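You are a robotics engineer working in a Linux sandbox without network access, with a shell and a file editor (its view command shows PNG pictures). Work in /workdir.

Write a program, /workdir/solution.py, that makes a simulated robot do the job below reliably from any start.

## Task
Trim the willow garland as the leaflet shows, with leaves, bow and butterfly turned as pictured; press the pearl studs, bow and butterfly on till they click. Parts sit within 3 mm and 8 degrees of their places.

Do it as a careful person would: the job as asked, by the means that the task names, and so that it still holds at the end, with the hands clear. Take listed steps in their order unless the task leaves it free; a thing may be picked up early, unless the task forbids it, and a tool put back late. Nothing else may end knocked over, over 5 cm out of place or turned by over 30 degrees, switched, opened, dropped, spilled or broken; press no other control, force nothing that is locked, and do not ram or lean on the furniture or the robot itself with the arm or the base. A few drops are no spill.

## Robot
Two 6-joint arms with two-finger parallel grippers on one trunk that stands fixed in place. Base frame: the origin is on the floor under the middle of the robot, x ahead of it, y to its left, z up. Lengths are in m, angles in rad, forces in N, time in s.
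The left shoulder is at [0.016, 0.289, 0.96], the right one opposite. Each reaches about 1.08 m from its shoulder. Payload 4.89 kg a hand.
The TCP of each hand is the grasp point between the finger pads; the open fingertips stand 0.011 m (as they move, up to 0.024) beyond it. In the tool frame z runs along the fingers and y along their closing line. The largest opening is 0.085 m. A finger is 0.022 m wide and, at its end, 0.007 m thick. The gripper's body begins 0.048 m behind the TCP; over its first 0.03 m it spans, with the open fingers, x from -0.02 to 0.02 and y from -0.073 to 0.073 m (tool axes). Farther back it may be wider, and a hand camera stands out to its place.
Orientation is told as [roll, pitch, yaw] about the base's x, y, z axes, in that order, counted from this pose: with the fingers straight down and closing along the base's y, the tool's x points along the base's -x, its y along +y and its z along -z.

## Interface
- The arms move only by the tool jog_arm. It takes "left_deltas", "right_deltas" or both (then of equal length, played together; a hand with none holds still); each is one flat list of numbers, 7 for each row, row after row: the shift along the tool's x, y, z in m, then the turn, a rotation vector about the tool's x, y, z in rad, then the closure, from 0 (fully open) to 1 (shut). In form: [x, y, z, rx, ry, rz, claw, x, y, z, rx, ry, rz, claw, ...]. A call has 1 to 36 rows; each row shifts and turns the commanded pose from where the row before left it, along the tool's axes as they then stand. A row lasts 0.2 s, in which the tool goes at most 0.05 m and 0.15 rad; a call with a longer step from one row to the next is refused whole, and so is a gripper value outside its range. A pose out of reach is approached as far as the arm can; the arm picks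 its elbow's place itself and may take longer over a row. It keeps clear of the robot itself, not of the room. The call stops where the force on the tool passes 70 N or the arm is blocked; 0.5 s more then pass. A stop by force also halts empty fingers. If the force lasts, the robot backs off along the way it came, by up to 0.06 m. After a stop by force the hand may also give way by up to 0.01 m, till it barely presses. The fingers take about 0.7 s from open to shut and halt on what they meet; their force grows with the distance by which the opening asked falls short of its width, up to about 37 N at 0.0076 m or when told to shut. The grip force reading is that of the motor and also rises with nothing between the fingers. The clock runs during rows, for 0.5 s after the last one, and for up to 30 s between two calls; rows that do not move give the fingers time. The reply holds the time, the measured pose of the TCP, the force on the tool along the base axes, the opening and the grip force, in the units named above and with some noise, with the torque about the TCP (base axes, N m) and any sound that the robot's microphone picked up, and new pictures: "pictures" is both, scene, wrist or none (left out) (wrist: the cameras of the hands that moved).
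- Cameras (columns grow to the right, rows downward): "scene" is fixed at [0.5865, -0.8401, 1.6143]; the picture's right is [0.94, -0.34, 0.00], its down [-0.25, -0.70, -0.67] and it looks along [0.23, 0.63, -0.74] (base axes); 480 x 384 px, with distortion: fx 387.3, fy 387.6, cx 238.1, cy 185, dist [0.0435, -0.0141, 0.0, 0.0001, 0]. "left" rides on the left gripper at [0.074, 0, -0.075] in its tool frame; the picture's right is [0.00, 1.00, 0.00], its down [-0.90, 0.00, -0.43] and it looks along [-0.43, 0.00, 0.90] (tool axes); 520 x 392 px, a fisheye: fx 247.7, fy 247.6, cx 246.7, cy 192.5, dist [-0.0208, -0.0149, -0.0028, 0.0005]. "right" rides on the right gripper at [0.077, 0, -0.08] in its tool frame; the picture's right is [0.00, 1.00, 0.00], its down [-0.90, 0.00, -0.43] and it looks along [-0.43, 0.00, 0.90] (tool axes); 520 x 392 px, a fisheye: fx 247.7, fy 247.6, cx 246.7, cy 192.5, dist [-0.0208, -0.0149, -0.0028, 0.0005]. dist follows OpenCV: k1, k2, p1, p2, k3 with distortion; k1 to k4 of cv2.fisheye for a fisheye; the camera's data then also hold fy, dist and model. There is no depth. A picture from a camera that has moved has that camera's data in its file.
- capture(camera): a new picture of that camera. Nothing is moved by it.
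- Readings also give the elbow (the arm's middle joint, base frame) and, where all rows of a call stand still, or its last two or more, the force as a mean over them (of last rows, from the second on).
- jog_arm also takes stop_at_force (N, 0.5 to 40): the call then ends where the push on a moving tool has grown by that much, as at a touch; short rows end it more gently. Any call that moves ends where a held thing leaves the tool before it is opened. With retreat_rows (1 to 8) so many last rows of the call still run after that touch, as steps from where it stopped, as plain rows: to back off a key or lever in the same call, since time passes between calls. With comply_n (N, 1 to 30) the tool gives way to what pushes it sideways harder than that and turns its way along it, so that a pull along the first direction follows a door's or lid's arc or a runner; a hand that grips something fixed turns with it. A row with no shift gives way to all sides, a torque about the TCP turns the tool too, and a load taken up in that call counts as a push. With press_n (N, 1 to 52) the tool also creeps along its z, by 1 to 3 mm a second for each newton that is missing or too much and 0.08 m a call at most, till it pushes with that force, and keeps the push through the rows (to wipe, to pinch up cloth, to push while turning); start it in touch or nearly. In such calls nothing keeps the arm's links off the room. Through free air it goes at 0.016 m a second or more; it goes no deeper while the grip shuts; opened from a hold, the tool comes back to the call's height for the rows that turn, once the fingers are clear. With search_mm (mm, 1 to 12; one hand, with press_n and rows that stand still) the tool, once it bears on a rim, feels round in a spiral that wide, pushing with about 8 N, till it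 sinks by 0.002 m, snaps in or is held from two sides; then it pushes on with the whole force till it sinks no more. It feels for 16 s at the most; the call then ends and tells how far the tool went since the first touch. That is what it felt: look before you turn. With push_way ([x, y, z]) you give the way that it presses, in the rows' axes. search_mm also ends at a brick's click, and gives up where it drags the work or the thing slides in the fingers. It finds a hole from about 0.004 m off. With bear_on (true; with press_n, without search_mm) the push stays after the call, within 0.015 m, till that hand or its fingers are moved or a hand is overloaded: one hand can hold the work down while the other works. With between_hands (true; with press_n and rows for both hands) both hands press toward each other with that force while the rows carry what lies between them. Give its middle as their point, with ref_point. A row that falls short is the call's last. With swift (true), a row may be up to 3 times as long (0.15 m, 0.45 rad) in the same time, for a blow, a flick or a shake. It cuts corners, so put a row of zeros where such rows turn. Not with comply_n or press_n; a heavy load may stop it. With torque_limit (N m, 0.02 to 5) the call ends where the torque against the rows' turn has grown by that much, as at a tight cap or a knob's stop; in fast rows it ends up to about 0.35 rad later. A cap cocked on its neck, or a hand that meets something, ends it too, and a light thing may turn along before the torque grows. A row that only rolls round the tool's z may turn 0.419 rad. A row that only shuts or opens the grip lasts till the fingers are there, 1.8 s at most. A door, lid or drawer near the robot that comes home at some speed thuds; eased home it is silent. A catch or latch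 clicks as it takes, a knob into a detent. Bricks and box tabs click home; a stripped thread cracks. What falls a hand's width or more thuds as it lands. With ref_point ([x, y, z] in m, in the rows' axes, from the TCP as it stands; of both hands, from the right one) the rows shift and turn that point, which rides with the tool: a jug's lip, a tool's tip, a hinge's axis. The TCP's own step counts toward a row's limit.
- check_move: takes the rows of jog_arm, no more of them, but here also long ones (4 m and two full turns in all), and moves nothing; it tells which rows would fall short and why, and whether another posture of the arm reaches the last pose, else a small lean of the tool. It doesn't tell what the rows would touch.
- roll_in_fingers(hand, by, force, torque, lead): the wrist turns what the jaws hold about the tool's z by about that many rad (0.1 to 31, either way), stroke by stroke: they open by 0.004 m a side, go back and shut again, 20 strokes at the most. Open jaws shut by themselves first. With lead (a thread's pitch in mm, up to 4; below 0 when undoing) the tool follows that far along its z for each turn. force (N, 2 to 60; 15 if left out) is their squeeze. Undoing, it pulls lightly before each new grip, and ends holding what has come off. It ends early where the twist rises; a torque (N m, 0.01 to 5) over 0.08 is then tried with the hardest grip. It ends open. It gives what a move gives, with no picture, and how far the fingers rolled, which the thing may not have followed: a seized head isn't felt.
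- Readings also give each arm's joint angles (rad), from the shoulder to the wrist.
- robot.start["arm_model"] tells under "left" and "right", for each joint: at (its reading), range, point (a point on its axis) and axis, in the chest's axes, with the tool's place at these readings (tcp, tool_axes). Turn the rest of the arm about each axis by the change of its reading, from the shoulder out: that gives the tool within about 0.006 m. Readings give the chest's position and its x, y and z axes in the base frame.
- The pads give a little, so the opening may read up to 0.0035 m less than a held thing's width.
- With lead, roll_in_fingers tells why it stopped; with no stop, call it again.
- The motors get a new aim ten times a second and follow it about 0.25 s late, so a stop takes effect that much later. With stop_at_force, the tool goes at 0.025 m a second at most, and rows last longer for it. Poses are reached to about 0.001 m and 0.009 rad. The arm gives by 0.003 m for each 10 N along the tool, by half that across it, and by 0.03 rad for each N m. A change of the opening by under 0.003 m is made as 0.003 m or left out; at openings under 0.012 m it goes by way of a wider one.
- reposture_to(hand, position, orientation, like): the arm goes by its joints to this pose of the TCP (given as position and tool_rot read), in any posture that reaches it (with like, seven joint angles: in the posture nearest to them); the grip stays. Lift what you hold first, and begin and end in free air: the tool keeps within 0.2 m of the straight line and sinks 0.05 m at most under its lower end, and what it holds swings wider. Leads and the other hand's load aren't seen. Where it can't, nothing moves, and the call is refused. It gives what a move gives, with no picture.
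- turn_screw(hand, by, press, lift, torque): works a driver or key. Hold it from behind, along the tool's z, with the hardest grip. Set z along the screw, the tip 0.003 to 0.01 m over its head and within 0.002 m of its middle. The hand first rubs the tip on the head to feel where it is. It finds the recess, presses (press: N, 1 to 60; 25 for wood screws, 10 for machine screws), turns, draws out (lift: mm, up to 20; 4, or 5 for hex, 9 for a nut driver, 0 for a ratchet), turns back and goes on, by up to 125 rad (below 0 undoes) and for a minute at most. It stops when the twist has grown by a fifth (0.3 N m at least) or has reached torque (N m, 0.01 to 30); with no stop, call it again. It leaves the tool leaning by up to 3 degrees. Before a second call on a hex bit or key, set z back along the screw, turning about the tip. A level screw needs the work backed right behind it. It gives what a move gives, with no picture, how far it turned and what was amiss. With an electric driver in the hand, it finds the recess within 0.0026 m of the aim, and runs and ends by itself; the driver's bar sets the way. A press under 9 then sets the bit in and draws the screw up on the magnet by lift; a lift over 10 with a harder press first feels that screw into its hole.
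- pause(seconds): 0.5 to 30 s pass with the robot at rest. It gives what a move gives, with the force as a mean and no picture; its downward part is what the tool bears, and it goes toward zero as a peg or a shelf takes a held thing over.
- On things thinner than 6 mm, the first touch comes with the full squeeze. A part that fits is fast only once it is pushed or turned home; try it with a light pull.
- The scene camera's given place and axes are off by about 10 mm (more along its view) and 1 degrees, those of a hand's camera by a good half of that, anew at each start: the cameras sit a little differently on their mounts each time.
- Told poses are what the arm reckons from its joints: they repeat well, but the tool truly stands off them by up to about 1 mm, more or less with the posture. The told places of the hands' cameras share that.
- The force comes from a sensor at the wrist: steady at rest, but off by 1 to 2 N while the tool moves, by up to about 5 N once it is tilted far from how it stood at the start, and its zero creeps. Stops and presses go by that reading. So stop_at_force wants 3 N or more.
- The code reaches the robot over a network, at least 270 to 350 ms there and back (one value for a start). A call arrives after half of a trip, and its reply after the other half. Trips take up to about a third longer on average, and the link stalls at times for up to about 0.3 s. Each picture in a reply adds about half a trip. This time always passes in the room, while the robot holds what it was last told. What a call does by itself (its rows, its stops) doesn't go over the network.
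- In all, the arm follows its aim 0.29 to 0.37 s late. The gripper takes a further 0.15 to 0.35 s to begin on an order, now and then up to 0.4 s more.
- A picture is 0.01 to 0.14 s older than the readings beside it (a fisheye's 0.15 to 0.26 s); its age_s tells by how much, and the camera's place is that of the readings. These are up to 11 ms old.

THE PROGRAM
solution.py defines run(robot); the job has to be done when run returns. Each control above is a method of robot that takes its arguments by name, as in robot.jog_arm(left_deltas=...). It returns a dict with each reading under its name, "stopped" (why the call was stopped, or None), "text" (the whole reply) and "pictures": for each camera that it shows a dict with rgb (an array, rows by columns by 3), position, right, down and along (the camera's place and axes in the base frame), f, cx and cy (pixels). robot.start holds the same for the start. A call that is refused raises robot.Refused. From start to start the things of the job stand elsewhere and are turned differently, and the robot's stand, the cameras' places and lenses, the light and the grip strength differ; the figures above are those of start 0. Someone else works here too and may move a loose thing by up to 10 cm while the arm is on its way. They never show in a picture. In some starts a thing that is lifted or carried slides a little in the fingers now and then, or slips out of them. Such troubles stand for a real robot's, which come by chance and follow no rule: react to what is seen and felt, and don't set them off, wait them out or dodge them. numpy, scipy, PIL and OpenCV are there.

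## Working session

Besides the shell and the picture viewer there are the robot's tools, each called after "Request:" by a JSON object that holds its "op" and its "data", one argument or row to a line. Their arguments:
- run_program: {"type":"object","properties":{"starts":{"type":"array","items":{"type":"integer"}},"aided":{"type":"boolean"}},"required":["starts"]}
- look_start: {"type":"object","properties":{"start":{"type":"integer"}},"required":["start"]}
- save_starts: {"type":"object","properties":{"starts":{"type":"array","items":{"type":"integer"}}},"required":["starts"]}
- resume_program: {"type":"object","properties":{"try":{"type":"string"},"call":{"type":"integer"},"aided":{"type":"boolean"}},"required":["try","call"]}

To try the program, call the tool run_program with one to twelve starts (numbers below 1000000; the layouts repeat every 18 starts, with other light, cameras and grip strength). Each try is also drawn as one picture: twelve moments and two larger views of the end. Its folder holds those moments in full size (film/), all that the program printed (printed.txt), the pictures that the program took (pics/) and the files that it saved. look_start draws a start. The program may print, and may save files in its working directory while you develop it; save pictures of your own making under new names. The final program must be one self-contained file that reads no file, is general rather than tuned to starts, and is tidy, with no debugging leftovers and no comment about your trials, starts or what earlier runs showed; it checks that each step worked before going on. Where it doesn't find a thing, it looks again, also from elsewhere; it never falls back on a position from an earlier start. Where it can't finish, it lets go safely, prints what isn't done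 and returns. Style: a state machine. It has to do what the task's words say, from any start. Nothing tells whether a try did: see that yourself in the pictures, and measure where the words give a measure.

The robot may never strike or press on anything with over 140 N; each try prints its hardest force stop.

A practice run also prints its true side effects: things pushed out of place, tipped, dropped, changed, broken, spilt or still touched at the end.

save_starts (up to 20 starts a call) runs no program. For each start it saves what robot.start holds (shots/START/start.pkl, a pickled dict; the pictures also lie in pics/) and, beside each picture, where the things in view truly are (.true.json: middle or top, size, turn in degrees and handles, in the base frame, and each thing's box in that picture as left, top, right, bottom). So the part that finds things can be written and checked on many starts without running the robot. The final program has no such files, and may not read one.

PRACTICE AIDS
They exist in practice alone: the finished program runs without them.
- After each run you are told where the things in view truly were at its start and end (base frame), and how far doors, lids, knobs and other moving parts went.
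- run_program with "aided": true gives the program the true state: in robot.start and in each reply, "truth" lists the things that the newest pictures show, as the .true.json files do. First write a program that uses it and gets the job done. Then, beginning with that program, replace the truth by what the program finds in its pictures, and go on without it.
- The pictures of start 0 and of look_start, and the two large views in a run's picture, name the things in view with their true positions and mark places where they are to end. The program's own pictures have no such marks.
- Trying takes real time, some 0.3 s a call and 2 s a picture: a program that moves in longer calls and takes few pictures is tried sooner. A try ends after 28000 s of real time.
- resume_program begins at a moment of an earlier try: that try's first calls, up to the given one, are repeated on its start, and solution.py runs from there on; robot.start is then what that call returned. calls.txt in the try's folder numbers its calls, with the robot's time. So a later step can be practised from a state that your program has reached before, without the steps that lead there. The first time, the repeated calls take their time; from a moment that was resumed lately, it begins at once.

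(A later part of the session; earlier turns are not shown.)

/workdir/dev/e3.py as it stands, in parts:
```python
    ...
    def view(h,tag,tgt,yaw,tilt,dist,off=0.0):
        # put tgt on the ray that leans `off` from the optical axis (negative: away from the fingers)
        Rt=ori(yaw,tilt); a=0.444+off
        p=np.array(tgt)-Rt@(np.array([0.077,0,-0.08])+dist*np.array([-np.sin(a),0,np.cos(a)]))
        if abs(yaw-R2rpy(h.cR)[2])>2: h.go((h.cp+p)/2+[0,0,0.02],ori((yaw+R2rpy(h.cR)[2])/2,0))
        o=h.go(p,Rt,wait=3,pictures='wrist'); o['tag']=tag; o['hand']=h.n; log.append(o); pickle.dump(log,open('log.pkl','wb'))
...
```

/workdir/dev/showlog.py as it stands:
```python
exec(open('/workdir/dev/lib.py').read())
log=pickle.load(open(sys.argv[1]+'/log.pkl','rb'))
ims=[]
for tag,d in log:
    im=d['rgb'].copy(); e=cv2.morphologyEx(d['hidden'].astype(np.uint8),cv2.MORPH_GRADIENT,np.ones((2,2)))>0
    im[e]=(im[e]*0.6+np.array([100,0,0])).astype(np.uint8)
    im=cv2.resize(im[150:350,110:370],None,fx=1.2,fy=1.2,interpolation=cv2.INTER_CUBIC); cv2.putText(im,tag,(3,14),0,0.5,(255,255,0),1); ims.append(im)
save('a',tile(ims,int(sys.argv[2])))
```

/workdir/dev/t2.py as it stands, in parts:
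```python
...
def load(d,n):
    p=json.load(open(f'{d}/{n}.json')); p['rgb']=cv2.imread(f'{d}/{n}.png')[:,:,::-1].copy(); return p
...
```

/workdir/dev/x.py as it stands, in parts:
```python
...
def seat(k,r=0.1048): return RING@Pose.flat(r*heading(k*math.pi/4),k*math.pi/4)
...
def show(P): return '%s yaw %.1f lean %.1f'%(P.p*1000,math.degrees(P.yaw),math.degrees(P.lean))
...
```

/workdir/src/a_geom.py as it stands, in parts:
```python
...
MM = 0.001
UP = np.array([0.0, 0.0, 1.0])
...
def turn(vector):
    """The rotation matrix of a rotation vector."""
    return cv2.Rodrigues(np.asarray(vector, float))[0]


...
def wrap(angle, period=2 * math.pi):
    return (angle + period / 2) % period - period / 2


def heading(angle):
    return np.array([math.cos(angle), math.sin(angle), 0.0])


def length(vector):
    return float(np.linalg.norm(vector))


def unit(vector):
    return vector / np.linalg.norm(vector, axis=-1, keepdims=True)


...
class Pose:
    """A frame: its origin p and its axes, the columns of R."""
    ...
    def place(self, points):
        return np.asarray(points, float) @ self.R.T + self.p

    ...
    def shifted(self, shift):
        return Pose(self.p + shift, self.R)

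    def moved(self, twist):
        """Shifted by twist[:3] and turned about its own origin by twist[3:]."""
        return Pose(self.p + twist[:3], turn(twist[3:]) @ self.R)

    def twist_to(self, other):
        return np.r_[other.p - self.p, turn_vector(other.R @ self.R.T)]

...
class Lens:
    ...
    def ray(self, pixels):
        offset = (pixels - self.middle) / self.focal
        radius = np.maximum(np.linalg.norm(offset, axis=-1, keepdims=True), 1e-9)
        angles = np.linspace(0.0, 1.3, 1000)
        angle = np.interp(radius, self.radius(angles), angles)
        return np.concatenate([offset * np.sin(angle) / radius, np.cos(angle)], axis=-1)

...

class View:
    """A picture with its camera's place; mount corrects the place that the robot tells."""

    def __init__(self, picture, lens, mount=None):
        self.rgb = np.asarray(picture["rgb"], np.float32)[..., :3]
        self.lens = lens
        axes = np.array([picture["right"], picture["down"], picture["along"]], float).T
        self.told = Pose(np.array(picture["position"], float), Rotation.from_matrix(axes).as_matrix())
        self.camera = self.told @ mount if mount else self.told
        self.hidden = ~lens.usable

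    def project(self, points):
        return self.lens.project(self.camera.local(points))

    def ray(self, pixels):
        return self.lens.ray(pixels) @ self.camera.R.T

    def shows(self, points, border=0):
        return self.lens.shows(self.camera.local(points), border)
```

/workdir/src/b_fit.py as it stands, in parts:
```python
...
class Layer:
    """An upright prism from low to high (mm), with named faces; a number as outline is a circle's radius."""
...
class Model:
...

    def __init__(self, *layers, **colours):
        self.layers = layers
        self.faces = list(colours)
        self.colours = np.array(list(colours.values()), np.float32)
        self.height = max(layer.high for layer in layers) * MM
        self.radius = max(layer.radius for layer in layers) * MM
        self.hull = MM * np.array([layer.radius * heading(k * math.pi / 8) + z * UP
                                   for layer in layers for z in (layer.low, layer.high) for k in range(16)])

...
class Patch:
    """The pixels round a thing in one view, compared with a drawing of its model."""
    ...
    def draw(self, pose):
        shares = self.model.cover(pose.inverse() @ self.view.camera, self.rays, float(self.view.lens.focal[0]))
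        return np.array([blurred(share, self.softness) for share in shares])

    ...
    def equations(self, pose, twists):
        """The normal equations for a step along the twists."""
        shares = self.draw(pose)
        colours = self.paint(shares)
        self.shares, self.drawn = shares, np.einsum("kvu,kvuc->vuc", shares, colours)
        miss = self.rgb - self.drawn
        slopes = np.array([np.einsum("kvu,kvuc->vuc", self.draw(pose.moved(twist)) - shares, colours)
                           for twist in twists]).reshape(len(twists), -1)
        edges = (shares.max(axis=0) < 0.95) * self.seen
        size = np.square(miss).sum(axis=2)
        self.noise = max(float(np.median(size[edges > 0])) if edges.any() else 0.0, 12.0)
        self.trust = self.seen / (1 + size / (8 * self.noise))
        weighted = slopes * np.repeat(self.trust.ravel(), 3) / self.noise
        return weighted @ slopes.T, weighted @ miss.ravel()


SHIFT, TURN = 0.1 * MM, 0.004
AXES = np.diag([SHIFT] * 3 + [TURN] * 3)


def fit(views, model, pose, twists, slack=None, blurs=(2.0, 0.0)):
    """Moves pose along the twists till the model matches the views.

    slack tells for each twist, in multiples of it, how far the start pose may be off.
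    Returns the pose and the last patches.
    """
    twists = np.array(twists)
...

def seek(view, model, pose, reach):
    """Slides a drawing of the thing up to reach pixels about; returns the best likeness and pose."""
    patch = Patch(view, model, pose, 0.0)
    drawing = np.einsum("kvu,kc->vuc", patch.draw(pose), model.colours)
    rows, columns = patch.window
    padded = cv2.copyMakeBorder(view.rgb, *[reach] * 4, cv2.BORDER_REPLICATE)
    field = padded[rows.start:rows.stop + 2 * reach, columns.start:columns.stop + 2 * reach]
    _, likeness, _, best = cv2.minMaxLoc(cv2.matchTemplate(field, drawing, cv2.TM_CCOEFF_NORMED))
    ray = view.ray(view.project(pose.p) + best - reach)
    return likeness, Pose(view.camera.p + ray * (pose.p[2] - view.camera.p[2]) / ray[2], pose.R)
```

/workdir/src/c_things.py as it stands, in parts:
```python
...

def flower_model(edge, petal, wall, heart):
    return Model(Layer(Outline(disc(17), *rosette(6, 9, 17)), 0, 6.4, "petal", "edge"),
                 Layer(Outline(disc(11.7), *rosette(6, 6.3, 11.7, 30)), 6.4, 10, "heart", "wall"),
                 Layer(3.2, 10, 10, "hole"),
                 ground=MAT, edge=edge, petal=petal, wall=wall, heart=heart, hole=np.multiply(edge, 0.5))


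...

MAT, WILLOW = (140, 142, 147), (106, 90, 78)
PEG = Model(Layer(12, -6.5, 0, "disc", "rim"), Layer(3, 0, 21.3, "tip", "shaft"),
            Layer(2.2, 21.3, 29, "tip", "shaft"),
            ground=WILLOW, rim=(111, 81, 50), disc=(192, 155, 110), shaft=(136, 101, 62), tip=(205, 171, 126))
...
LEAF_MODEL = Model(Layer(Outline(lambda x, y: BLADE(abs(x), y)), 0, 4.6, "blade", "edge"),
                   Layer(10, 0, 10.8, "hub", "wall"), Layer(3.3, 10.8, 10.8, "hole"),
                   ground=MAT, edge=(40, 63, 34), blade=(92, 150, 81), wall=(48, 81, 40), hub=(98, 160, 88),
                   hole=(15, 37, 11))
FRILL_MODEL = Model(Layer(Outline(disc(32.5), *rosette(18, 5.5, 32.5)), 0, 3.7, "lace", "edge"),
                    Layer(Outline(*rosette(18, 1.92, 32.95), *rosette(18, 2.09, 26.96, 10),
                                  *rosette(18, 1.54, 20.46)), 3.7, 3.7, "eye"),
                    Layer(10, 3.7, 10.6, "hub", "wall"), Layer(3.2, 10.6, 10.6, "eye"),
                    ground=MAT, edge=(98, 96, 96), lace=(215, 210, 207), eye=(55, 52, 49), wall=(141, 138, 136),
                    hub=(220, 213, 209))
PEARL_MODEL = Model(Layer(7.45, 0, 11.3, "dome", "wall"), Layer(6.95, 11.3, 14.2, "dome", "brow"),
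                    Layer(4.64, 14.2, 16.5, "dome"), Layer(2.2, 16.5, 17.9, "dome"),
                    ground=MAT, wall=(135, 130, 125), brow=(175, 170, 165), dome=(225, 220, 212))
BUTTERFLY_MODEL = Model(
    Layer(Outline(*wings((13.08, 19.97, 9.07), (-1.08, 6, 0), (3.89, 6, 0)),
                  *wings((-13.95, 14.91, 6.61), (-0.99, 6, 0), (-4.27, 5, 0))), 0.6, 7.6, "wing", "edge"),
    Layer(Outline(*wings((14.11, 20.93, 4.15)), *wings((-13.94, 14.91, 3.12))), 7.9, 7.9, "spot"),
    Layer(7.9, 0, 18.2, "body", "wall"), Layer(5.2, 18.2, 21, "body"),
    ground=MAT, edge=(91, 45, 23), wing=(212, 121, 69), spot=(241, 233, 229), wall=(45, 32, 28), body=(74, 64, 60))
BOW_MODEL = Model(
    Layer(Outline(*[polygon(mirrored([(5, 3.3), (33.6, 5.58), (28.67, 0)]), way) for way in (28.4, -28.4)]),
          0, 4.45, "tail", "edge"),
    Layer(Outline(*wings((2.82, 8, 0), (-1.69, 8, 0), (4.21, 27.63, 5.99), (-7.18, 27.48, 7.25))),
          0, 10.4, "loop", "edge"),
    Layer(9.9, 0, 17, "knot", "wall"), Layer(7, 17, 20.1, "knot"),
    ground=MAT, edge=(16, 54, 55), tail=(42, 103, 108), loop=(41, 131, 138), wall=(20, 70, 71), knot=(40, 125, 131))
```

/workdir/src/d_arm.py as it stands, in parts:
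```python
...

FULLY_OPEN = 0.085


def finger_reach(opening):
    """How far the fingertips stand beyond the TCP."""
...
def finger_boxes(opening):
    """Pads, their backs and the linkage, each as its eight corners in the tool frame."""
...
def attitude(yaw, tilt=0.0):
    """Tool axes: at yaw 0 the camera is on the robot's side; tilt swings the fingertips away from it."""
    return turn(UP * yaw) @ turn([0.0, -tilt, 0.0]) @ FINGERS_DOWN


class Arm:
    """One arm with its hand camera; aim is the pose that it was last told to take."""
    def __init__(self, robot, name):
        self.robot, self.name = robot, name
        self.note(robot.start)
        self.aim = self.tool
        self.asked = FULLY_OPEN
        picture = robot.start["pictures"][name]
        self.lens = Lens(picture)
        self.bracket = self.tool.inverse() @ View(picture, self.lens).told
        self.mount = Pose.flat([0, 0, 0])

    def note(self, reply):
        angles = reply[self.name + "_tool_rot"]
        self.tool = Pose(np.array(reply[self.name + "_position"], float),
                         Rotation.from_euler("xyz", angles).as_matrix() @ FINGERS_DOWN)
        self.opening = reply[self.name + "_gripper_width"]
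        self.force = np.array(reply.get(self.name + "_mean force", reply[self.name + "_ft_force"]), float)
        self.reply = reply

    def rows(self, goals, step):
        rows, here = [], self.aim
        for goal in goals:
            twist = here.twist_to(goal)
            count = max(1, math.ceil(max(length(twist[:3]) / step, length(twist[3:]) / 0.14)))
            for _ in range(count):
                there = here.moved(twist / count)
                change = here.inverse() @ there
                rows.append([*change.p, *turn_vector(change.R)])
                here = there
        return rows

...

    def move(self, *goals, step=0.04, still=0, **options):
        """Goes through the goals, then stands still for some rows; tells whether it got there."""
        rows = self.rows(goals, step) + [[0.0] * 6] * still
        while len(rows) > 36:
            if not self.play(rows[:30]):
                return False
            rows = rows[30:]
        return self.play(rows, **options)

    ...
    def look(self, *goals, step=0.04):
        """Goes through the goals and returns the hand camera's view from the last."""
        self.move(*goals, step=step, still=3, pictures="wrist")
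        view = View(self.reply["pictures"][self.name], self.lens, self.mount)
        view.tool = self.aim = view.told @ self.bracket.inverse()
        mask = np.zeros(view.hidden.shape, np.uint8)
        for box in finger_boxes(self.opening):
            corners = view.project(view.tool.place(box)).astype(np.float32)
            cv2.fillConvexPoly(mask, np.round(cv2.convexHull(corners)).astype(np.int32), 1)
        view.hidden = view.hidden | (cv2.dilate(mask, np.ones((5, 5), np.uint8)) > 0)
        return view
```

```bash
cd /workdir; cat runs/006_start0/printed.txt; python dev/showlog.py runs/006_start0 6
```

```text
leaf like 0.88 [ 711.35 -310.5   740.  ] yaw -56.1 lean 0.0 noise 38
 down True [ 0.35 -0.18  0.07] [ 0.19 -0.42 -0.13] None
 shut w 19.6 36.4 [ 0.35 -0.15  0.16] [ 0.21 -0.35  0.19]
  moved by [ 0.19 -0.75  0.    0.    0.   -3.14] held [ 0.3   0.22 29.66]
  lifted [-0.06 -0.1   0.    0.    0.   -4.73] w 19.6
  lifted [ 0.17  0.07 -0.52 12.09 20.88  9.02] w 19.6
 ring [0, 1, 2, 6, 7] [ 0.56 -0.09 -0.33] res 0.41
 held change [ 0.05 -0.14  0.    0.   -0.   -7.37]
 above err [  0.02  -0.03 -35.22]
  test 0 0 none
    feel [-0.41 -0.37  4.24] F [ 0.4 -0.2  0. ] dt 27.4 []
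    held 6 [ 0.29  0.23 -0.58 -8.45  1.32 -2.27]
 ring [0, 1, 2, 6, 7] [0.46 0.39 0.35] res 0.23
 held change [ 0.03 -0.02  0.    0.   -0.   -3.76]
 above err [  0.11  -0.02 -36.  ]
  test 0.7 0 press8
    feel [0.44 0.1  3.94] F [ 0.7 -0.1 -0.4] dt 13.6 []
    held 6 [ 0.33  0.28 -0.64 -8.09  5.43  2.52]
 ring [0, 1, 2, 6, 7] [-1.34 -0.29 -1.96] res 0.73
 held change [ 0.    0.01  0.    0.   -0.   -2.99]
 above err [ -0.55  -0.17 -36.65]
  test 0 0.7 press15
    feel [ 0.    0.88 21.14] F [ 0.4 -0.3  0.6] dt 12.7 []
    press15 [-0.25  1.   20.64] F [-3.68 -1.4  14.  ] dt 4.0 []
    held 6 [  0.07   0.16  -0.05 -12.97   5.32 -15.43]
 ring [0, 1, 2, 6, 7] [0.08 0.4  0.08] res 0.56
 held change [  0.12   0.03   0.     0.    -0.   -24.74]
 above err [ -0.48  -0.08 -35.36]
  test -0.7 0 comply
    feel [-0.41  0.13  3.74] F [ 0.6 -0.2 -0.7] dt 12.5 []
    held 6 [  0.13   0.14  -0.27 -22.74   0.44  -6.08]
 ring [0, 1, 2, 6, 7] [ 0.37  0.49 -1.19] res 1.54
 held change [ 0.02  0.04  0.    0.   -0.   -5.19]
 above err [  0.32  -0.37 -37.05]
  test 0 -0.7 search
    feel [-0.13 -0.99  3.74] F [ 0.5  0.  -0.3] dt 13.1 []
    held 6 [  0.12   0.16  -0.24 -13.17   1.93  -1.87]
 ring [0, 1, 2, 6, 7] [-1.24  0.29  0.55] res 0.75
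 held change [ 0.06  0.03  0.    0.   -0.   -2.7 ]
 above err [ -0.07  -0.08 -35.41]
  test 0.7 0.3 firm
    feel [-0.    0.22 27.64] F [ 0.5 -0.3 -0.9] dt 12.6 []
    firm [ 0.29 -0.    4.84] F [ 1.   0.1 -1.3] dt 2.0 []
    held 6 [  0.05   0.25  -0.13  -0.1   10.26 -16.79]
 ring [0, 1, 2, 6, 7] [-1.   -0.3  -1.02] res 0.9
 held change [  0.11   0.07   0.     0.     0.   -36.08]
 above err [ -0.23   0.43 -36.75]
  test 2 0 search
    feel [ 1.86 -0.45 28.74] F [ 0.5 -0.3  0.3] dt 12.7 []
    search [ 0.66 -0.98 -0.46] F [-0.44 -0.48  4.13] dt 5.7 ['the right tool went since the first touch: [0.0013, 0.0001, -0.0293]', 'stopped in row 5 (right hand): it sank and bears again, or is held from two sides; the commanded pose is now the measured one']
    held 6 [  -1.81   -0.2     1.46  -22.66   30.39 -151.59]
 ring [0, 1, 2, 6, 7] [ -1.68  -0.57 -12.17] res 1.2
 held change [  -0.26    0.08    0.      0.      0.   -172.64]
 above err [ -0.78   0.29 -36.29]
  test 0 -2.5 search
    feel [ 0.34 -2.77 28.94] F [0.6 0.  1. ] dt 13.2 []
    search [-0.45 -2.95 -0.56] F [-0.39 -0.18  4.54] dt 5.6 ['the right tool went since the first touch: [0.0011, 0.0001, -0.0295]', 'stopped in row 5 (right hand): it sank and bears again, or is held from two sides; the commanded pose is now the measured one']
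    held 6 [-0.53 -0.11  0.56 -5.61 19.31  3.91]
 ring [0, 1, 2, 6, 7] [  1.18  -1.27 -10.16] res 0.39
 held change [ 0.21  0.    0.   -0.    0.   -6.3 ]
 above err [ -0.82  -0.01 -36.08]
  test -3 1 search
    feel [-3.18  0.83 28.64] F [0.7 0.  1.3] dt 13.4 []
    search [-1.3  -1.16 -0.56] F [-0.02 -0.02  4.97] dt 6.7 ['the right tool went since the first touch: [-0.0012, -0.0025, -0.0294]', 'stopped in row 5 (right hand): it sank and bears again, or is held from two sides; the commanded pose is now the measured one']
    held 6 [-0.71 -0.14  0.59 -9.68 25.66  4.74]
 ring [0, 1, 2, 7] [ 0.3  -0.32 -0.75] res 0.21
 held change [ 0.01  0.04  0.   -0.    0.   -5.24]
 above err [  0.09  -0.42 -36.14]
    search from air [ 0.39 -0.12 -0.66] F [ 0.48 -0.16  6.89] dt 30.5 ['the right tool went since the first touch: [-0.0005, 0.0001, -0.0001]']
 on seat [  -0.6    -0.56   -0.44    5.55   11.21 -249.2 ]
frill like 0.81 [ 954.57 -534.46  740.  ] yaw -2.3 lean 0.0 noise 190
 down True [ 0.35  0.09 -0.32] [ 1.07 -0.15 -0.2 ] None
 shut w 18.4 36.6 [ 0.34 -0.01 -0.32] [ 1.05 -0.18 -0.14]
  moved by [  0.78  -0.44   0.     0.     0.   -60.88] held [ 0.37 -0.03 28.38]
  lifted [ 0.01 -0.02  0.    0.    0.   -2.36] w 18.4
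  lifted [-0.28  0.03  0.48 -2.13  0.71 -2.57] w 18.4
 ring [0, 1, 2, 3, 5, 6] [  0.92   1.19 -19.35] res 0.26
 held change [ 0.01  0.06  0.    0.   -0.    1.88]
 above err [ -0.14  -0.62 -35.31]
    search from air [ 0.12 -0.78 -0.28] F [ 0.3  -0.06  7.16] dt 49.6 ['the right tool went since the first touch: [-0.0001, -0.0003, 0.0]']
    again [ 0.18 -0.56 -0.28] F [0.37 0.02 7.92] dt 17.3 ['the right tool went since the first touch: [-0.0001, 0.0003, 0.0]']
flower like 0.87 [ 845.71 -430.67  740.  ] yaw 16.3 lean 0.0 noise 44
 down True [0.33 0.33 0.48] [ 0.15 -0.16  0.03] None
 shut w 47.2 36.6 [-0.13  0.19  0.4 ] [ 0.64 -0.16  0.05]
  moved by [-0.03 -0.31  0.    0.    0.   -2.57] held [-0.09 -0.14 23.14]
  lifted [-0.03 -0.03  0.   -0.    0.   -2.17] w 47.2
  lifted [ 0.8   0.13 -1.02  3.97 -0.63  0.47] w 47.2
 ring [0, 1, 2, 3, 5] [ 5.2  -8.46 -3.86] res 22.41
 held change [-0.08 -0.03  0.    0.   -0.   -3.18]
 above err [  0.05  -0.22 -36.07]
    search from air [-0.52 -0.45 29.26] F [ 0.53 -0.01  7.57] dt 46.1 ['the right tool went since the first touch: [0.0001, -0.0002, 0.0]']
    again [-0.66 -0.78 29.16] F [ 0.84 -0.36  7.69] dt 17.2 ['the right tool went since the first touch: [0.0001, -0.0003, -0.0001]']
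pearl like 0.45 [ 794.75 -555.56  740.  ] yaw 0.0 lean 0.0 noise 12
 down True [0.62 0.18 0.21] [ 0.69 -0.34 -0.54] None
 shut w 0.0 28.0 [0.62 0.19 0.21] [ 0.64 -0.32 -0.52]
  moved by [-4.25  0.02  0.    0.    0.    0.  ] held [ 0.71 -0.04 27.15]
  lifted [-6.93  3.22  0.    0.    0.    0.  ] w 0.0
  lifted [  -6.05    2.13   -2.75 -160.32  233.6    -0.  ] w 0.0
 ring [0, 1, 2, 3, 5] [  2.05   9.02 -65.98] res 0.27
 above err [  0.14  -0.08 -36.42]
    press 4 [ 0.11 -0.21 25.86] F [ 0.15 -0.14  1.76] dt 30.8 []
    press 4 [ 0.11 -0.21 25.86] F [-0.66 -0.14  4.28] dt 2.7 []
    press 6 [ 0.11 -0.21 25.86] F [-1.22 -0.32  6.02] dt 2.6 []
    press 8 [ 0.02 -0.23 25.86] F [-1.65 -0.42  7.71] dt 2.7 []
    press 10 [ 0.02 -0.23 25.86] F [-2.25 -0.58  9.69] dt 2.6 []
    press 12 [ 0.02 -0.23 25.76] F [-2.95 -0.74 11.91] dt 2.8 []
    press 14 [ 0.02 -0.23 25.76] F [-3.58 -0.91 14.05] dt 2.7 []
    press 17 [ 0.02 -0.23 25.76] F [-4.37 -1.04 16.78] dt 2.6 []
    press 20 [-0.08 -0.25 25.76] F [-5.11 -1.26 19.38] dt 2.7 []
    press 24 [-0.08 -0.25 25.66] F [-6.28 -1.54 23.28] dt 2.6 []
fly like 0.86 [ 866.24 -347.69  740.  ] yaw 49.2 lean 0.0 noise 92
 down True [-0.15  0.23  0.02] [ 1.18  0.02 -0.48] None
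 shut w 15.6 36.7 [-0.14  0.23  0.03] [ 1.16  0.02 -0.42]
  moved by [-0.3  -0.31  0.    0.    0.   -3.77] held [ 0.08 -0.38 32.99]
  lifted [0.02 0.09 0.   0.   0.   1.14] w 15.6
  lifted [  1.16   0.85  -1.1   27.28 -34.61   7.72] w 15.6
 ring [0, 1, 2] [-0.    0.05 -1.47] res 0.11
 held change [-0.01  0.02  0.   -0.    0.   -0.43]
 above err [ -0.08   0.23 -35.12]
    press 4 [ 0.12 -0.08  1.41] F [ 0.75 -0.09  0.53] dt 31.4 []
    press 4 [0.14 0.02 1.41] F [ 0.27 -0.46  3.85] dt 2.7 []
    press 6 [-0.06  0.06  1.31] F [-0.12 -0.57  5.46] dt 2.6 []
    press 8 [-0.04  0.16  1.31] F [-0.71 -0.83  7.77] dt 2.7 []
    press 10 [-0.02  0.25  1.21] F [-1.2  -1.06  9.68] dt 2.6 []
    press 12 [-0.1   0.37  1.21] F [-1.73 -1.17 11.65] dt 2.7 []
    press 14 [-0.1   0.37  1.11] F [-2.36 -1.48 13.46] dt 2.7 []
    press 17 [-0.24  0.7   0.51] F [-3.16 -1.92 16.03] dt 2.6 []
    press 20 [-0.34  0.72  0.31] F [-3.8  -1.83 19.25] dt 2.7 []
    press 24 [-0.12  0.78 -0.79] F [-4.78 -1.91 22.96] dt 2.6 ['heard: snap']
 on seat [  1.72   0.55   0.03  -0.9  -14.69 -23.21]
```

```bash
cd /workdir; cat > dev/t10.py <<'E'
exec(open('/workdir/dev/lib.py').read())
s=pickle.load(open('shots/0/start.pkl','rb'))
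np.set_printoptions(precision=4)
for h in ('left','right'):
    m=s['arm_model'][h]
    for k in m: print(h,k,np.array(m[k]).tolist())
for i in range(18):
    s=pickle.load(open(f'shots/{i}/start.pkl','rb')); out=[]
    for c in ('left','right'):
        im=s['pictures'][c]['rgb'].reshape(-1,3).astype(float)
        g=im[(im.max(1)-im.min(1)<0.2*im.max(1))&(im.min(1)>90)&(im.max(1)<235)]
        m=np.median(g,0); out.append((m/m[1]).round(2).tolist()+[m[1]])
    T=json.load(open(f'shots/{i}/pics/000_scene.true.json'))['things']
    r=[t for t in T if 'ring' in t['name']]
    print(i,s['chest position'],s['left_position'],s['right_position'],out,r[0]['centre'][:2] if r else None,r[0]['yaw']+90 if r else None)
E
python dev/t10.py
```

```text
left at [0.32149, 0.19879, 0.0, 1.66347, 1.86192, 1.57062, 0.32149]
left range [[-2.96706, 2.96706], [-1.65806, 1.95477], [0.0, 0.0], [0.03491, 2.86234], [-1.15192, 4.76475], [-2.96706, 2.96706], [-3.05433, 3.05433]]
left point [[0.06, 0.42, 0.0], [0.0164, 0.2891, 0.0], [0.0164, 0.2891, 0.0], [0.1375, 0.3868, 0.4166], [0.4937, 0.2682, 0.304], [0.4535, 0.1477, 0.304], [0.5484, 0.1161, 0.2039]]
left axis [[0.0, 0.0, -1.0], [0.316, 0.9488, 0.0], [0.0, 0.0, 0.0], [0.316, 0.9488, 0.0], [-0.316, -0.9488, 0.0], [0.9488, -0.316, -0.0004], [0.0004, 0.0, 1.0]]
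left slides [False, False, False, False, False, False, False]
left tcp [0.5483, 0.1161, 0.0619]
left tool_axes [[-1.0, 0.0001, 0.0004], [0.0001, 1.0, 0.0], [-0.0004, 0.0, -1.0]]
right at [-0.20106, -0.13055, 0.0, 1.96192, 1.8312, 1.56992, -0.19967]
right range [[-2.96706, 2.96706], [-1.65806, 1.95477], [0.0, 0.0], [0.03491, 2.86234], [-1.15192, 4.76475], [-2.96706, 2.96706], [-3.05433, 3.05433]]
right point [[0.06, -0.42, 0.0], [0.0876, -0.2848, 0.0], [0.0876, -0.2848, 0.0], [0.0072, -0.4021, 0.4214], [0.3783, -0.4778, 0.3203], [0.4037, -0.3533, 0.3203], [0.5017, -0.3732, 0.2203]]
right axis [[0.0, 0.0, 1.0], [0.1998, 0.9798, 0.0], [0.0, 0.0, 0.0], [0.1998, 0.9798, 0.0], [-0.1998, -0.9798, 0.0], [-0.9798, 0.1998, 0.0003], [-0.0001, 0.0009, -1.0]]
right slides [False, False, False, False, False, False, False]
right tcp [0.5017, -0.3731, 0.0783]
right tool_axes [[-1.0, 0.0014, 0.0001], [0.0014, 1.0, 0.0009], [-0.0001, 0.0009, -1.0]]
0 [-0.0002, 0.0001, 0.9599] [0.5484, 0.1162, 1.022] [0.5018, -0.3731, 1.0382] [[0.98, 1.0, 1.03, np.float64(183.0)], [1.01, 1.0, 1.01, np.float64(188.0)]] [0.794, -0.095] 13.0
1 [-0.0001, 0.0, 0.96] [0.6275, 0.2285, 1.0056] [0.5889, -0.2573, 1.0582] [[1.07, 1.0, 0.98, np.float64(181.0)], [1.03, 1.0, 0.99, np.float64(192.0)]] [0.808, -0.019] 6.0
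2 [0.0, 0.0, 0.9601] [0.5416, 0.1432, 1.0449] [0.6236, -0.3806, 1.019] [[1.13, 1.0, 0.94, np.float64(190.0)], [1.0, 1.0, 1.01, np.float64(208.0)]] [0.83, -0.059] 11.0
3 [-0.0001, 0.0, 0.9599] [0.6639, 0.2338, 0.999] [0.5694, -0.3077, 1.0248] [[1.05, 1.0, 1.04, np.float64(188.0)], [1.02, 1.0, 1.02, np.float64(188.0)]] [0.805, -0.037] 14.0
4 [-0.0001, 0.0001, 0.9601] [0.5418, 0.1452, 1.0589] [0.5956, -0.4673, 1.0844] [[1.06, 1.0, 1.02, np.float64(172.0)], [0.99, 1.0, 1.02, np.float64(167.0)]] [0.794, -0.095] 11.0
5 [0.0, -0.0, 0.96] [0.6423, 0.0756, 0.9904] [0.6615, -0.4253, 1.0023] [[0.98, 1.0, 1.08, np.float64(193.0)], [1.01, 1.0, 1.07, np.float64(191.0)]] [0.794, -0.113] 2.0
6 [0.0001, -0.0, 0.9602] [0.6502, 0.1567, 0.9984] [0.6026, -0.2814, 1.0555] [[0.98, 1.0, 1.04, np.float64(195.0)], [1.01, 1.0, 1.02, np.float64(198.0)]] [0.804, -0.02] 0.0
7 [0.0001, -0.0, 0.9599] [0.5474, 0.1211, 0.9912] [0.562, -0.3537, 1.0636] [[1.04, 1.0, 1.02, np.float64(193.0)], [1.05, 1.0, 0.96, np.float64(197.0)]] [0.794, -0.024] 11.0
8 [0.0, -0.0, 0.9601] [0.5396, 0.1517, 1.028] [0.6603, -0.3295, 1.0531] [[1.01, 1.0, 0.99, np.float64(192.0)], [0.99, 1.0, 1.01, np.float64(176.0)]] [0.801, -0.024] 9.0
9 [-0.0001, 0.0001, 0.9602] [0.5433, 0.1377, 1.0266] [0.6725, -0.3822, 1.0012] [[1.02, 1.0, 0.99, np.float64(187.0)], [1.05, 1.0, 1.0, np.float64(150.0)]] [0.794, -0.026] 10.0
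10 [0.0, -0.0002, 0.9598] [0.6568, 0.3016, 1.0752] [0.509, -0.2345, 1.0937] [[1.04, 1.0, 1.03, np.float64(191.0)], [1.05, 1.0, 1.06, np.float64(174.0)]] [0.794, -0.024] 11.0
11 [-0.0, -0.0, 0.9599] [0.6223, 0.2411, 1.0611] [0.6238, -0.3793, 1.0372] [[1.04, 1.0, 0.98, np.float64(199.0)], [1.02, 1.0, 0.99, np.float64(198.0)]] [0.83, -0.059] 11.0
12 [-0.0, 0.0001, 0.96] [0.5499, 0.1068, 1.029] [0.5748, -0.3281, 1.0311] [[1.02, 1.0, 0.98, np.float64(205.0)], [1.06, 1.0, 0.96, np.float64(179.0)]] [0.801, -0.093] 13.0
13 [0.0002, -0.0, 0.9601] [0.6526, 0.187, 0.9967] [0.6615, -0.3564, 0.9884] [[0.98, 1.0, 1.01, np.float64(192.0)], [1.03, 1.0, 0.99, np.float64(205.0)]] [0.794, -0.024] 11.0
14 [0.0, -0.0001, 0.96] [0.5256, 0.1945, 1.0918] [0.6877, -0.3801, 1.0116] [[1.02, 1.0, 1.01, np.float64(194.0)], [0.96, 1.0, 1.07, np.float64(172.0)]] [0.799, -0.017] 7.0
15 [-0.0001, -0.0, 0.9599] [0.5511, 0.1018, 1.0803] [0.5881, -0.3035, 1.0082] [[0.99, 1.0, 1.03, np.float64(192.0)], [1.02, 1.0, 1.03, np.float64(194.0)]] [0.83, -0.059] 11.0
16 [-0.0, 0.0001, 0.96] [0.6021, 0.1908, 0.999] [0.6579, -0.3387, 1.057] [[1.02, 1.0, 1.01, np.float64(200.0)], [1.0, 1.0, 1.04, np.float64(163.0)]] [0.794, -0.024] 11.0
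17 [0.0001, -0.0, 0.9602] [0.536, 0.1628, 1.071] [0.5929, -0.2504, 1.0593] [[1.04, 1.0, 0.99, np.float64(200.0)], [1.06, 1.0, 1.0, np.float64(204.0)]] [0.816, -0.035] 9.0
```

View /workdir/runs/006_start0/film.png

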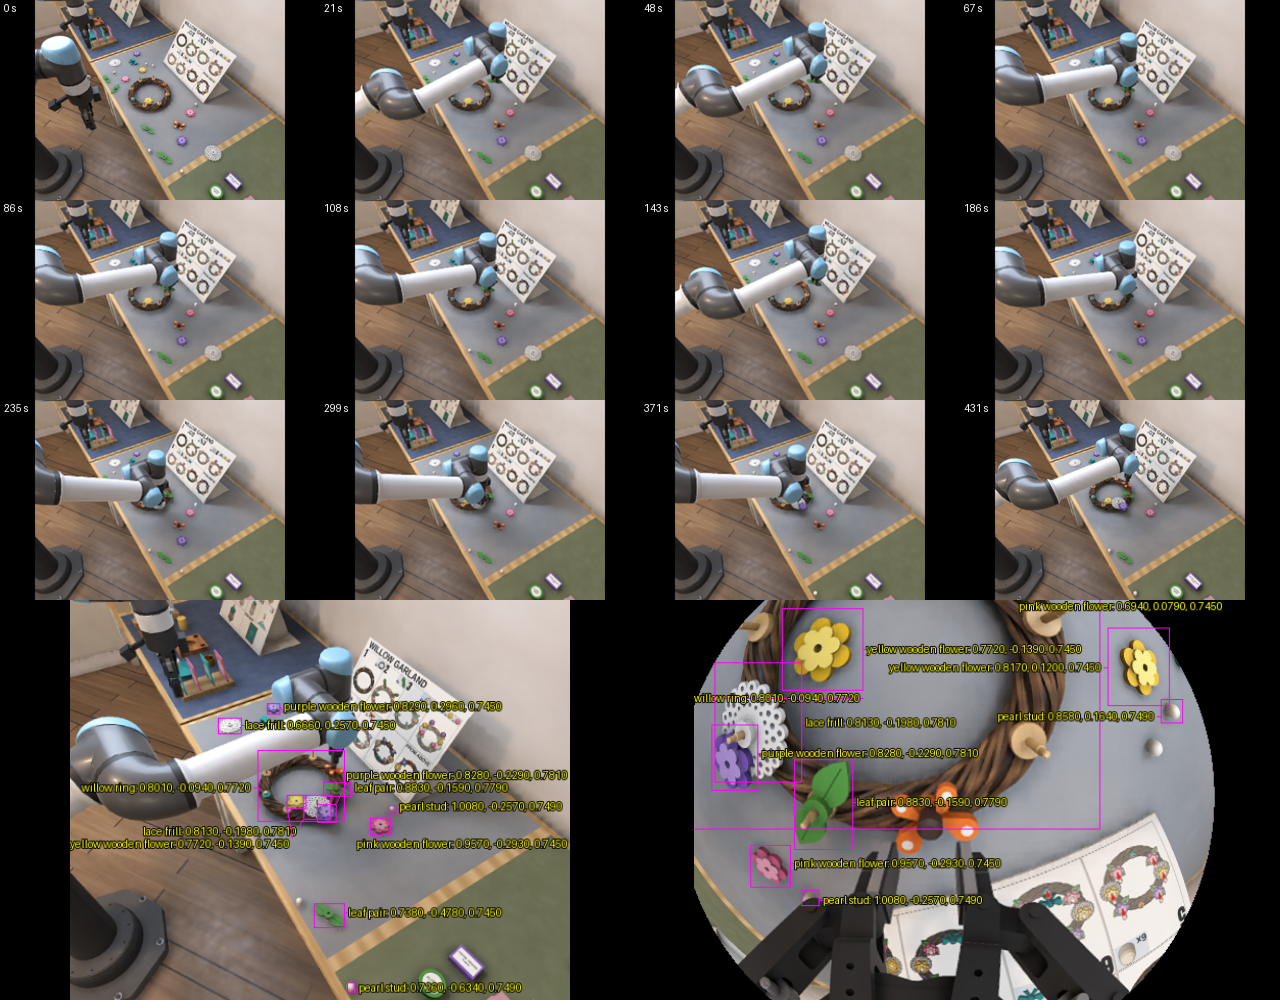

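```bash
cd /workdir; python - <<'E'
s=open('src/a_geom.py').read()
a=s.index('class View:')
s=s[:a]+'''def balanced(rgb):
    """The picture with the colour cast taken out that its greys show."""
    pixels = rgb[::4, ::4].reshape(-1, 3)
    low, high = pixels.min(axis=1), pixels.max(axis=1)
    greys = pixels[(high - low < 0.22 * high) & (low > 50) & (high < 245)]
    if len(greys) < 200:
        return rgb
    cast = np.median(greys / greys[:, 1:2], axis=0)
    return rgb * (np.array([0.99, 1.0, 1.03]) / cast).astype(np.float32)


class View:
    """A picture with its camera's place; mount corrects the place that the robot tells."""

    def __init__(self, picture, lens, mount=None):
        self.rgb = balanced(np.asarray(picture["rgb"], np.float32)[..., :3])
        self.lens = lens
        axes = np.array([picture["right"], picture["down"], picture["along"]], float).T
        self.told = Pose(np.array(picture["position"], float), Rotation.from_matrix(axes).as_matrix())
        self.camera = self.told @ mount if mount else self.told
        self.hidden = ~lens.usable
        self.tints = {}

    def project(self, points):
        return self.lens.project(self.camera.local(points))

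    def meet(self, pixels, height):
        """Where the pixels' rays meet a level plane."""
        rays = self.lens.ray(np.asarray(pixels, float)) @ self.camera.R.T
        return self.camera.p + rays * (height - self.camera.p[2]) / np.minimum(rays[..., 2:], -1e-3)

    def shows(self, points, border=0):
        """Which points are in the picture with nothing known in front of them."""
        local = self.camera.local(points)
        u, v = np.moveaxis(np.round(self.lens.project(local)).astype(int), -1, 0)
        return self.lens.shows(local, border) & ~self.hidden[v % self.lens.height, u % self.lens.width]

    def silhouette(self, corners):
        mask = np.zeros(self.hidden.shape, np.uint8)
        cv2.fillConvexPoly(mask, cv2.convexHull(np.round(self.project(corners)).astype(np.int32)), 1)
        return mask

    def tinted(self, tint):
        if tint not in self.tints:
            self.tints[tint] = tint(self.rgb)
        return self.tints[tint]


def hue_tint(hue, spread, least):
    """A function that tells from 0 to 1 how far each pixel has a hue (degrees) and a least saturation."""
    def tint(rgb):
        h, s, v = cv2.split(cv2.cvtColor(rgb, cv2.COLOR_RGB2HSV))
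        return (np.clip(3 - 3 * np.abs(wrap(h - hue, 360)) / spread, 0, 1)
                * np.clip((s - least) / 0.1, 0, 1) * np.clip((v - 20) / 20, 0, 1))
    return tint


def white_tint(rgb):
    return np.log(rgb.min(axis=2) + 40) / 0.35


def true_colour(rgb):
    return rgb
'''
open('src/a_geom.py','w').write(s)
s=open('src/b_fit.py').read()
s=s.replace('''    def __init__(self, *layers, **colours):
        self.layers = layers
        self.faces = list(colours)
        self.colours = np.array(list(colours.values()), np.float32)
''','''    def __init__(self, *layers, tint=true_colour, **colours):
        self.layers, self.tint, self.colours = layers, tint, colours
        self.faces = list(colours)
        self.shades = tint(np.array([list(colours.values())], np.float32))[0]
''')
a=s.index('def seek(')
s=s[:a]+'''def seek(view, model, pose, reach):
    """Slides a drawing of the thing up to reach pixels about; returns the best likeness and pose."""
    patch = Patch(view, model, pose, 0.0)
    drawing = np.tensordot(patch.draw(pose), model.shades, (0, 0))
    rows, columns = patch.window
    padded = cv2.copyMakeBorder(view.tinted(model.tint), *[reach] * 4, cv2.BORDER_REPLICATE)
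    field = padded[rows.start:rows.stop + 2 * reach, columns.start:columns.stop + 2 * reach]
    _, likeness, _, best = cv2.minMaxLoc(cv2.matchTemplate(field, drawing, cv2.TM_CCOEFF_NORMED))
    return likeness, Pose(view.meet(view.project(pose.p) + best - reach, pose.p[2]), pose.R)
'''
s=s.replace('''        return weighted @ slopes.T, weighted @ miss.ravel()
''','''        return weighted @ slopes.T, weighted @ miss.ravel()

    def likeness(self, pose):
        """The correlation of the picture's tint with the model's, on the thing and just round it."""
        shares = self.draw(pose)
        near = (cv2.dilate(1 - shares[0], np.ones((9, 9), np.uint8)) > 0.5) & (self.seen > 0)
        if near.sum() < 30:
            return 0.0
        drawn = np.tensordot(shares, self.model.shades, (0, 0))[near]
        seen = self.view.tinted(self.model.tint)[self.window][near]
        drawn, seen = (drawn - drawn.mean(axis=0)).ravel(), (seen - seen.mean(axis=0)).ravel()
        return float(drawn @ seen / (length(drawn) * length(seen) + 1e-6))
''')
open('src/b_fit.py','w').write(s)

s=open('src/c_things.py').read()
s=s.replace('def flower_model(edge, petal, wall, heart):','def flower_model(tint, edge, petal, wall, heart):')
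s=s.replace('''                 Layer(3.2, 10, 10, "hole"),
''','''                 Layer(3.2, 10, 10, "hole"), tint=tint,
''')
s=s.replace('''MAT, WILLOW = (140, 142, 147), (106, 90, 78)
''','''MAT, WILLOW = (140, 142, 147), (106, 90, 78)
ORANGE, TEAL = hue_tint(21, 14, 0.52), hue_tint(182, 30, 0.3)
''')
s=s.replace('Layer(3.3, 10.8, 10.8, "hole"),','Layer(3.3, 10.8, 10.8, "hole"), tint=hue_tint(115, 36, 0.22),')
s=s.replace('Layer(3.2, 10.6, 10.6, "eye"),','Layer(3.2, 10.6, 10.6, "eye"), tint=white_tint,')
s=s.replace('Layer(2.2, 16.5, 17.9, "dome"),','Layer(2.2, 16.5, 17.9, "dome"), tint=white_tint,')
s=s.replace('Layer(5.2, 18.2, 21, "body"),','Layer(5.2, 18.2, 21, "body"), tint=ORANGE,')
s=s.replace('Layer(7, 17, 20.1, "knot"),','Layer(7, 17, 20.1, "knot"), tint=TEAL,')
s+='''

@dataclass(eq=False)
class Kind:
    """A kind of part, and how the pads take it (m and rad)."""
    name: str
    model: Model
    period: float              # the turn after which it looks the same; 0 if it is round
    width: float               # between the pads
    grip_height: float         # of the fingertips over its base
    keyed: bool = False        # the pads have to close along its y axis
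    contact: float = 0.0       # how far beside its axis the pads bear
    snaps: bool = False


def flower(colour, tint, *shades):
    return Kind(colour + " flower", flower_model(tint, *shades), math.pi / 3, 47.2 * MM, 1.2 * MM, True, 8.5 * MM)


LEAF = Kind("leaf pair", LEAF_MODEL, math.pi, 21 * MM, 1.2 * MM, keyed=True)
FRILL = Kind("lace frill", FRILL_MODEL, math.pi / 9, 19 * MM, 4.7 * MM)
PURPLE = flower("purple", hue_tint(264, 36, 0.14), (62, 46, 88), (115, 88, 165), (90, 72, 120), (172, 148, 212))
YELLOW = flower("yellow", hue_tint(49, 14, 0.34), (100, 76, 26), (220, 178, 54), (135, 105, 28), (250, 232, 132))
PINK = flower("pink", hue_tint(336, 30, 0.12), (108, 55, 72), (212, 115, 150), (158, 92, 116), (240, 182, 206))
PEARL = Kind("pearl stud", PEARL_MODEL, 0.0, 15 * MM, 3 * MM, snaps=True)
BUTTERFLY = Kind("butterfly", BUTTERFLY_MODEL, 2 * math.pi, 16 * MM, 9 * MM, snaps=True)
BOW = Kind("bow", BOW_MODEL, 2 * math.pi, 20 * MM, 11.5 * MM, snaps=True)
KINDS = (LEAF, FRILL, PURPLE, YELLOW, PINK, BUTTERFLY, BOW, PEARL)

# The leaflet's steps, as parts by seat. Seats count anticlockwise from the orange one, and
# each part ends with its x axis pointing out from the ring's middle.
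STEPS = ({1: LEAF, 3: LEAF, 5: LEAF, 7: LEAF},
         {2: FRILL, 6: FRILL},
         {1: PURPLE, 2: YELLOW, 3: PINK, 5: PINK, 6: YELLOW, 7: PURPLE},
         {seat: PEARL for seat in (1, 2, 3, 5, 6, 7)},
         {0: BUTTERFLY, 4: BOW})
'''
open('src/c_things.py','w').write(s)

s=open('src/d_arm.py').read()
s=s.replace('''        self.robot, self.name = robot, name
''','''        self.robot, self.name = robot, name
        self.side = 1 if name == "left" else -1
        self.base = np.add(robot.start["chest position"], robot.start["arm_model"][name]["point"][0])
''')
s=s.replace('''    def rows(self, goals, step):''','''    def posture(self, pose):
        """The heading of the arm's plane, the wrist's roll against it and the arm's stretch at a pose."""
        wrist = pose.p - WRIST_TO_TCP * pose.R[:, 2] - self.base
        bearing = math.atan2(wrist[1], wrist[0]) + self.side * math.asin(
            min(1.0, WRIST_ASIDE / length(wrist[:2])))
        across = heading(bearing + math.pi / 2)
        ahead = unit(np.cross(pose.R[:, 2], across))
        roll = math.atan2(-ahead @ pose.R[:, 1], -ahead @ pose.R[:, 0])
        joint = wrist - WRIST_AHEAD * ahead
        return bearing, roll, length(joint - across * (across @ joint))

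    def reaches(self, pose):
        _, roll, stretch = self.posture(pose)
        return abs(roll) < WIDEST_ROLL and stretch < LONGEST_STRETCH

    def within_reach(self, pose):
        """The pose, drawn towards the arm's base as far as needed."""
        inward = unit((self.base - pose.p) * [1, 1, 0])
        for _ in range(60):
            if self.posture(pose)[2] < LONGEST_STRETCH:
                break
            pose = pose.shifted(5 * MM * inward)
        return pose

    def route(self, goal, height):
        """Poses that lead up to a safe height, across and down to the goal, within the wrist's range."""
        start, end = (Pose(np.r_[pose.p[:2], max(pose.p[2], height)], pose.R) for pose in (self.aim, goal))
        swing = sum(self.posture(end)[:2]) - sum(self.posture(start)[:2])
        rest = Pose(start.p, turn(UP * swing) @ start.R).twist_to(end)
        count = max(1, math.ceil(max(length(rest[:3]) / 0.045, (abs(swing) + length(rest[3:])) / 0.135)))
        across = [Pose(start.p, turn(UP * swing * share) @ start.R).moved(rest * share)
                  for share in np.arange(count + 1) / count]
        return [self.within_reach(pose) for pose in across[:-1]] + [end, goal]

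    def rows(self, goals, step):''')
s=s.replace('''            count = max(1, math.ceil(max(length(twist[:3]) / step, length(twist[3:]) / 0.14)))
''','''            count = math.ceil(max(length(twist[:3]) / step, length(twist[3:]) / 0.14) - 1e-6)
''')
s=s.replace('step=0.04','step=0.047')
s=s.replace('''FULLY_OPEN = 0.085
''','''FULLY_OPEN = 0.085
WRIST_TO_TCP, WRIST_AHEAD, WRIST_ASIDE = 0.242, 0.1, 0.134
LONGEST_STRETCH, WIDEST_ROLL = 0.81, 2.88
''')
a=s.index('        mask = np.zeros(view.hidden.shape')
s=s[:a]+'''        fingers = sum(view.silhouette(view.tool.place(box)) for box in finger_boxes(self.opening))
        view.hidden = view.hidden | (cv2.dilate(fingers, np.ones((5, 5), np.uint8)) > 0)
        return view

    def aimed_at(self, point, yaw, tilt, distance, aside=0.0):
        """The pose from which the camera sees a point at a distance, aside (rad) from its axis."""
        R = attitude(yaw, tilt)
        sight = self.bracket.R @ [0.0, math.sin(aside), math.cos(aside)]
        return self.within_reach(Pose(point - R @ (self.bracket.p + distance * sight), R))
'''
open('src/d_arm.py','w').write(s)
E
cat > dev/e6.py <<'E'
def run(robot):
    ring=[t for t in robot.start['truth']['things'] if 'ring' in t['name']] if isinstance(robot.start['truth'],dict) else [t for t in robot.start['truth'] if 'ring' in t['name']]
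    c=np.array([*ring[0]['centre'][:2],0.775]) if ring else np.array([0.8,-0.05,0.775])
    arms=[Arm(robot,'right'),Arm(robot,'left')]; log=[]
    def shot(a,tag,P):
        v=a.look(*a.route(P,0.858)); e=length(v.tool.p-P.p)
        if e>0.003 or a.reply['stopped']: print(tag,'miss',e,a.reply['stopped'])
        log.append(dict(tag=tag,hand=a.name,pic=a.reply['pictures'][a.name],hidden=np.packbits(v.hidden),tool=(a.tool.p,a.tool.R),t=a.reply['time']))
    park=lambda a: Pose(np.array([0.55,a.side*0.42,1.0]),attitude(0))
    arms[1].move(*arms[1].route(park(arms[1]),0.858))
    for a in arms:
        s=a.side
        def cam(x,y,tilt):
            R=attitude(0,tilt); return a.within_reach(Pose(np.array([x,s*y,1.03])-R@a.bracket.p,R))
        for x,y,tilt in ((0.62,0.5,-0.1),(0.62,0.28,-0.1),(0.64,0.05,-0.1)): shot(a,'survey',cam(x,y,tilt))
        base=a.posture(Pose(c,attitude(0)))[0]
        for yaw,tilt,dist,off in ((0,0.45,0.23,0),(1.3,0.35,0.23,0),(1.3,0,0.21,-0.1),(2.3,-0.2,0.21,-0.1),(0,-0.25,0.21,0.05),(-2.3,-0.2,0.21,-0.1),(-1.3,0,0.21,-0.1),(-1.3,0.35,0.23,0)):
            shot(a,'ring',a.aimed_at(c,base+yaw,tilt,dist,off))
        for x,y,tilt in ((0.78,0.05,0.2),(0.8,0.28,0.15),(0.8,0.5,0.15)): shot(a,'survey',cam(x,y,tilt))
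        a.move(*a.route(park(a),0.858))
    pickle.dump(log,open('log.pkl','wb')); print('t',a.reply['time'])
E
cat src/*.py dev/x.py dev/e6.py | sed 's/^FLOWER=.*//' > solution.py; python - <<'E'
exec(open('/workdir/dev/lib.py').read())
class R: start=pickle.load(open('shots/0/start.pkl','rb'))
log=pickle.load(open('runs/004_start0/log.pkl','rb'))
A={h:Arm(R,h) for h in ('left','right')}
for o in log[::3]:
    a=A[o['hand']]; a.note(o); q=o[a.name+'_joint angles']
    print(np.array(a.posture(a.tool)),q[0],q[6],math.sqrt(.425**2+.392**2+2*.425*.392*math.cos(q[3])))
E
python -c "import solution"
```

```text
[0.25  0.047 0.752] 0.25 -0.047 0.7518202335061743
[0.292 2.412 0.683] 0.293 -2.41 0.6827341757926043
[ 0.247 -1.148  0.717] 0.248 1.148 0.7163761432023708
[0.248 0.052 0.696] 0.248 -0.052 0.6960859846288002
[-0.033  0.029  0.628] -0.033 -0.03 0.6281165682106076
[-0.079  0.084  0.785] -0.079 -0.084 0.7844415580306051
[-0.166  0.169  0.758] -0.166 -0.169 0.7572957382122035
[-0.342  0.344  0.708] -0.342 -0.344 0.7073673837779
[-0.282  0.279  0.77 ] -0.283 -0.279 0.7697636676832275
[-0.455 -0.002  0.817] 0.456 -0.002 0.8169412726788067
[-0.422  2.363  0.766] 0.421 2.363 0.7658591841666658
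[-0.488 -0.89   0.782] 0.487 -0.89 0.7817662273826969
[-0.014  0.337  0.653] 0.014 0.337 0.6524299278578595
[-0.247  1.572  0.626] 0.246 1.571 0.6252375964498299
[-0.15   0.372  0.614] 0.15 0.374 0.6132649295469391
```

```bash
cd /workdir; sed -i 's/        rows = self.rows(goals, step) + \[\[0.0\] \* 6\] \* still/        rows = self.rows(goals, step)\n        rows += [[0.0] * 6] * (still if rows else max(still, 1))/' src/d_arm.py; cat src/*.py dev/x.py dev/e6.py | sed 's/^FLOWER=.*//' > solution.py; python -c "import solution"
```

```text
(no output)
```

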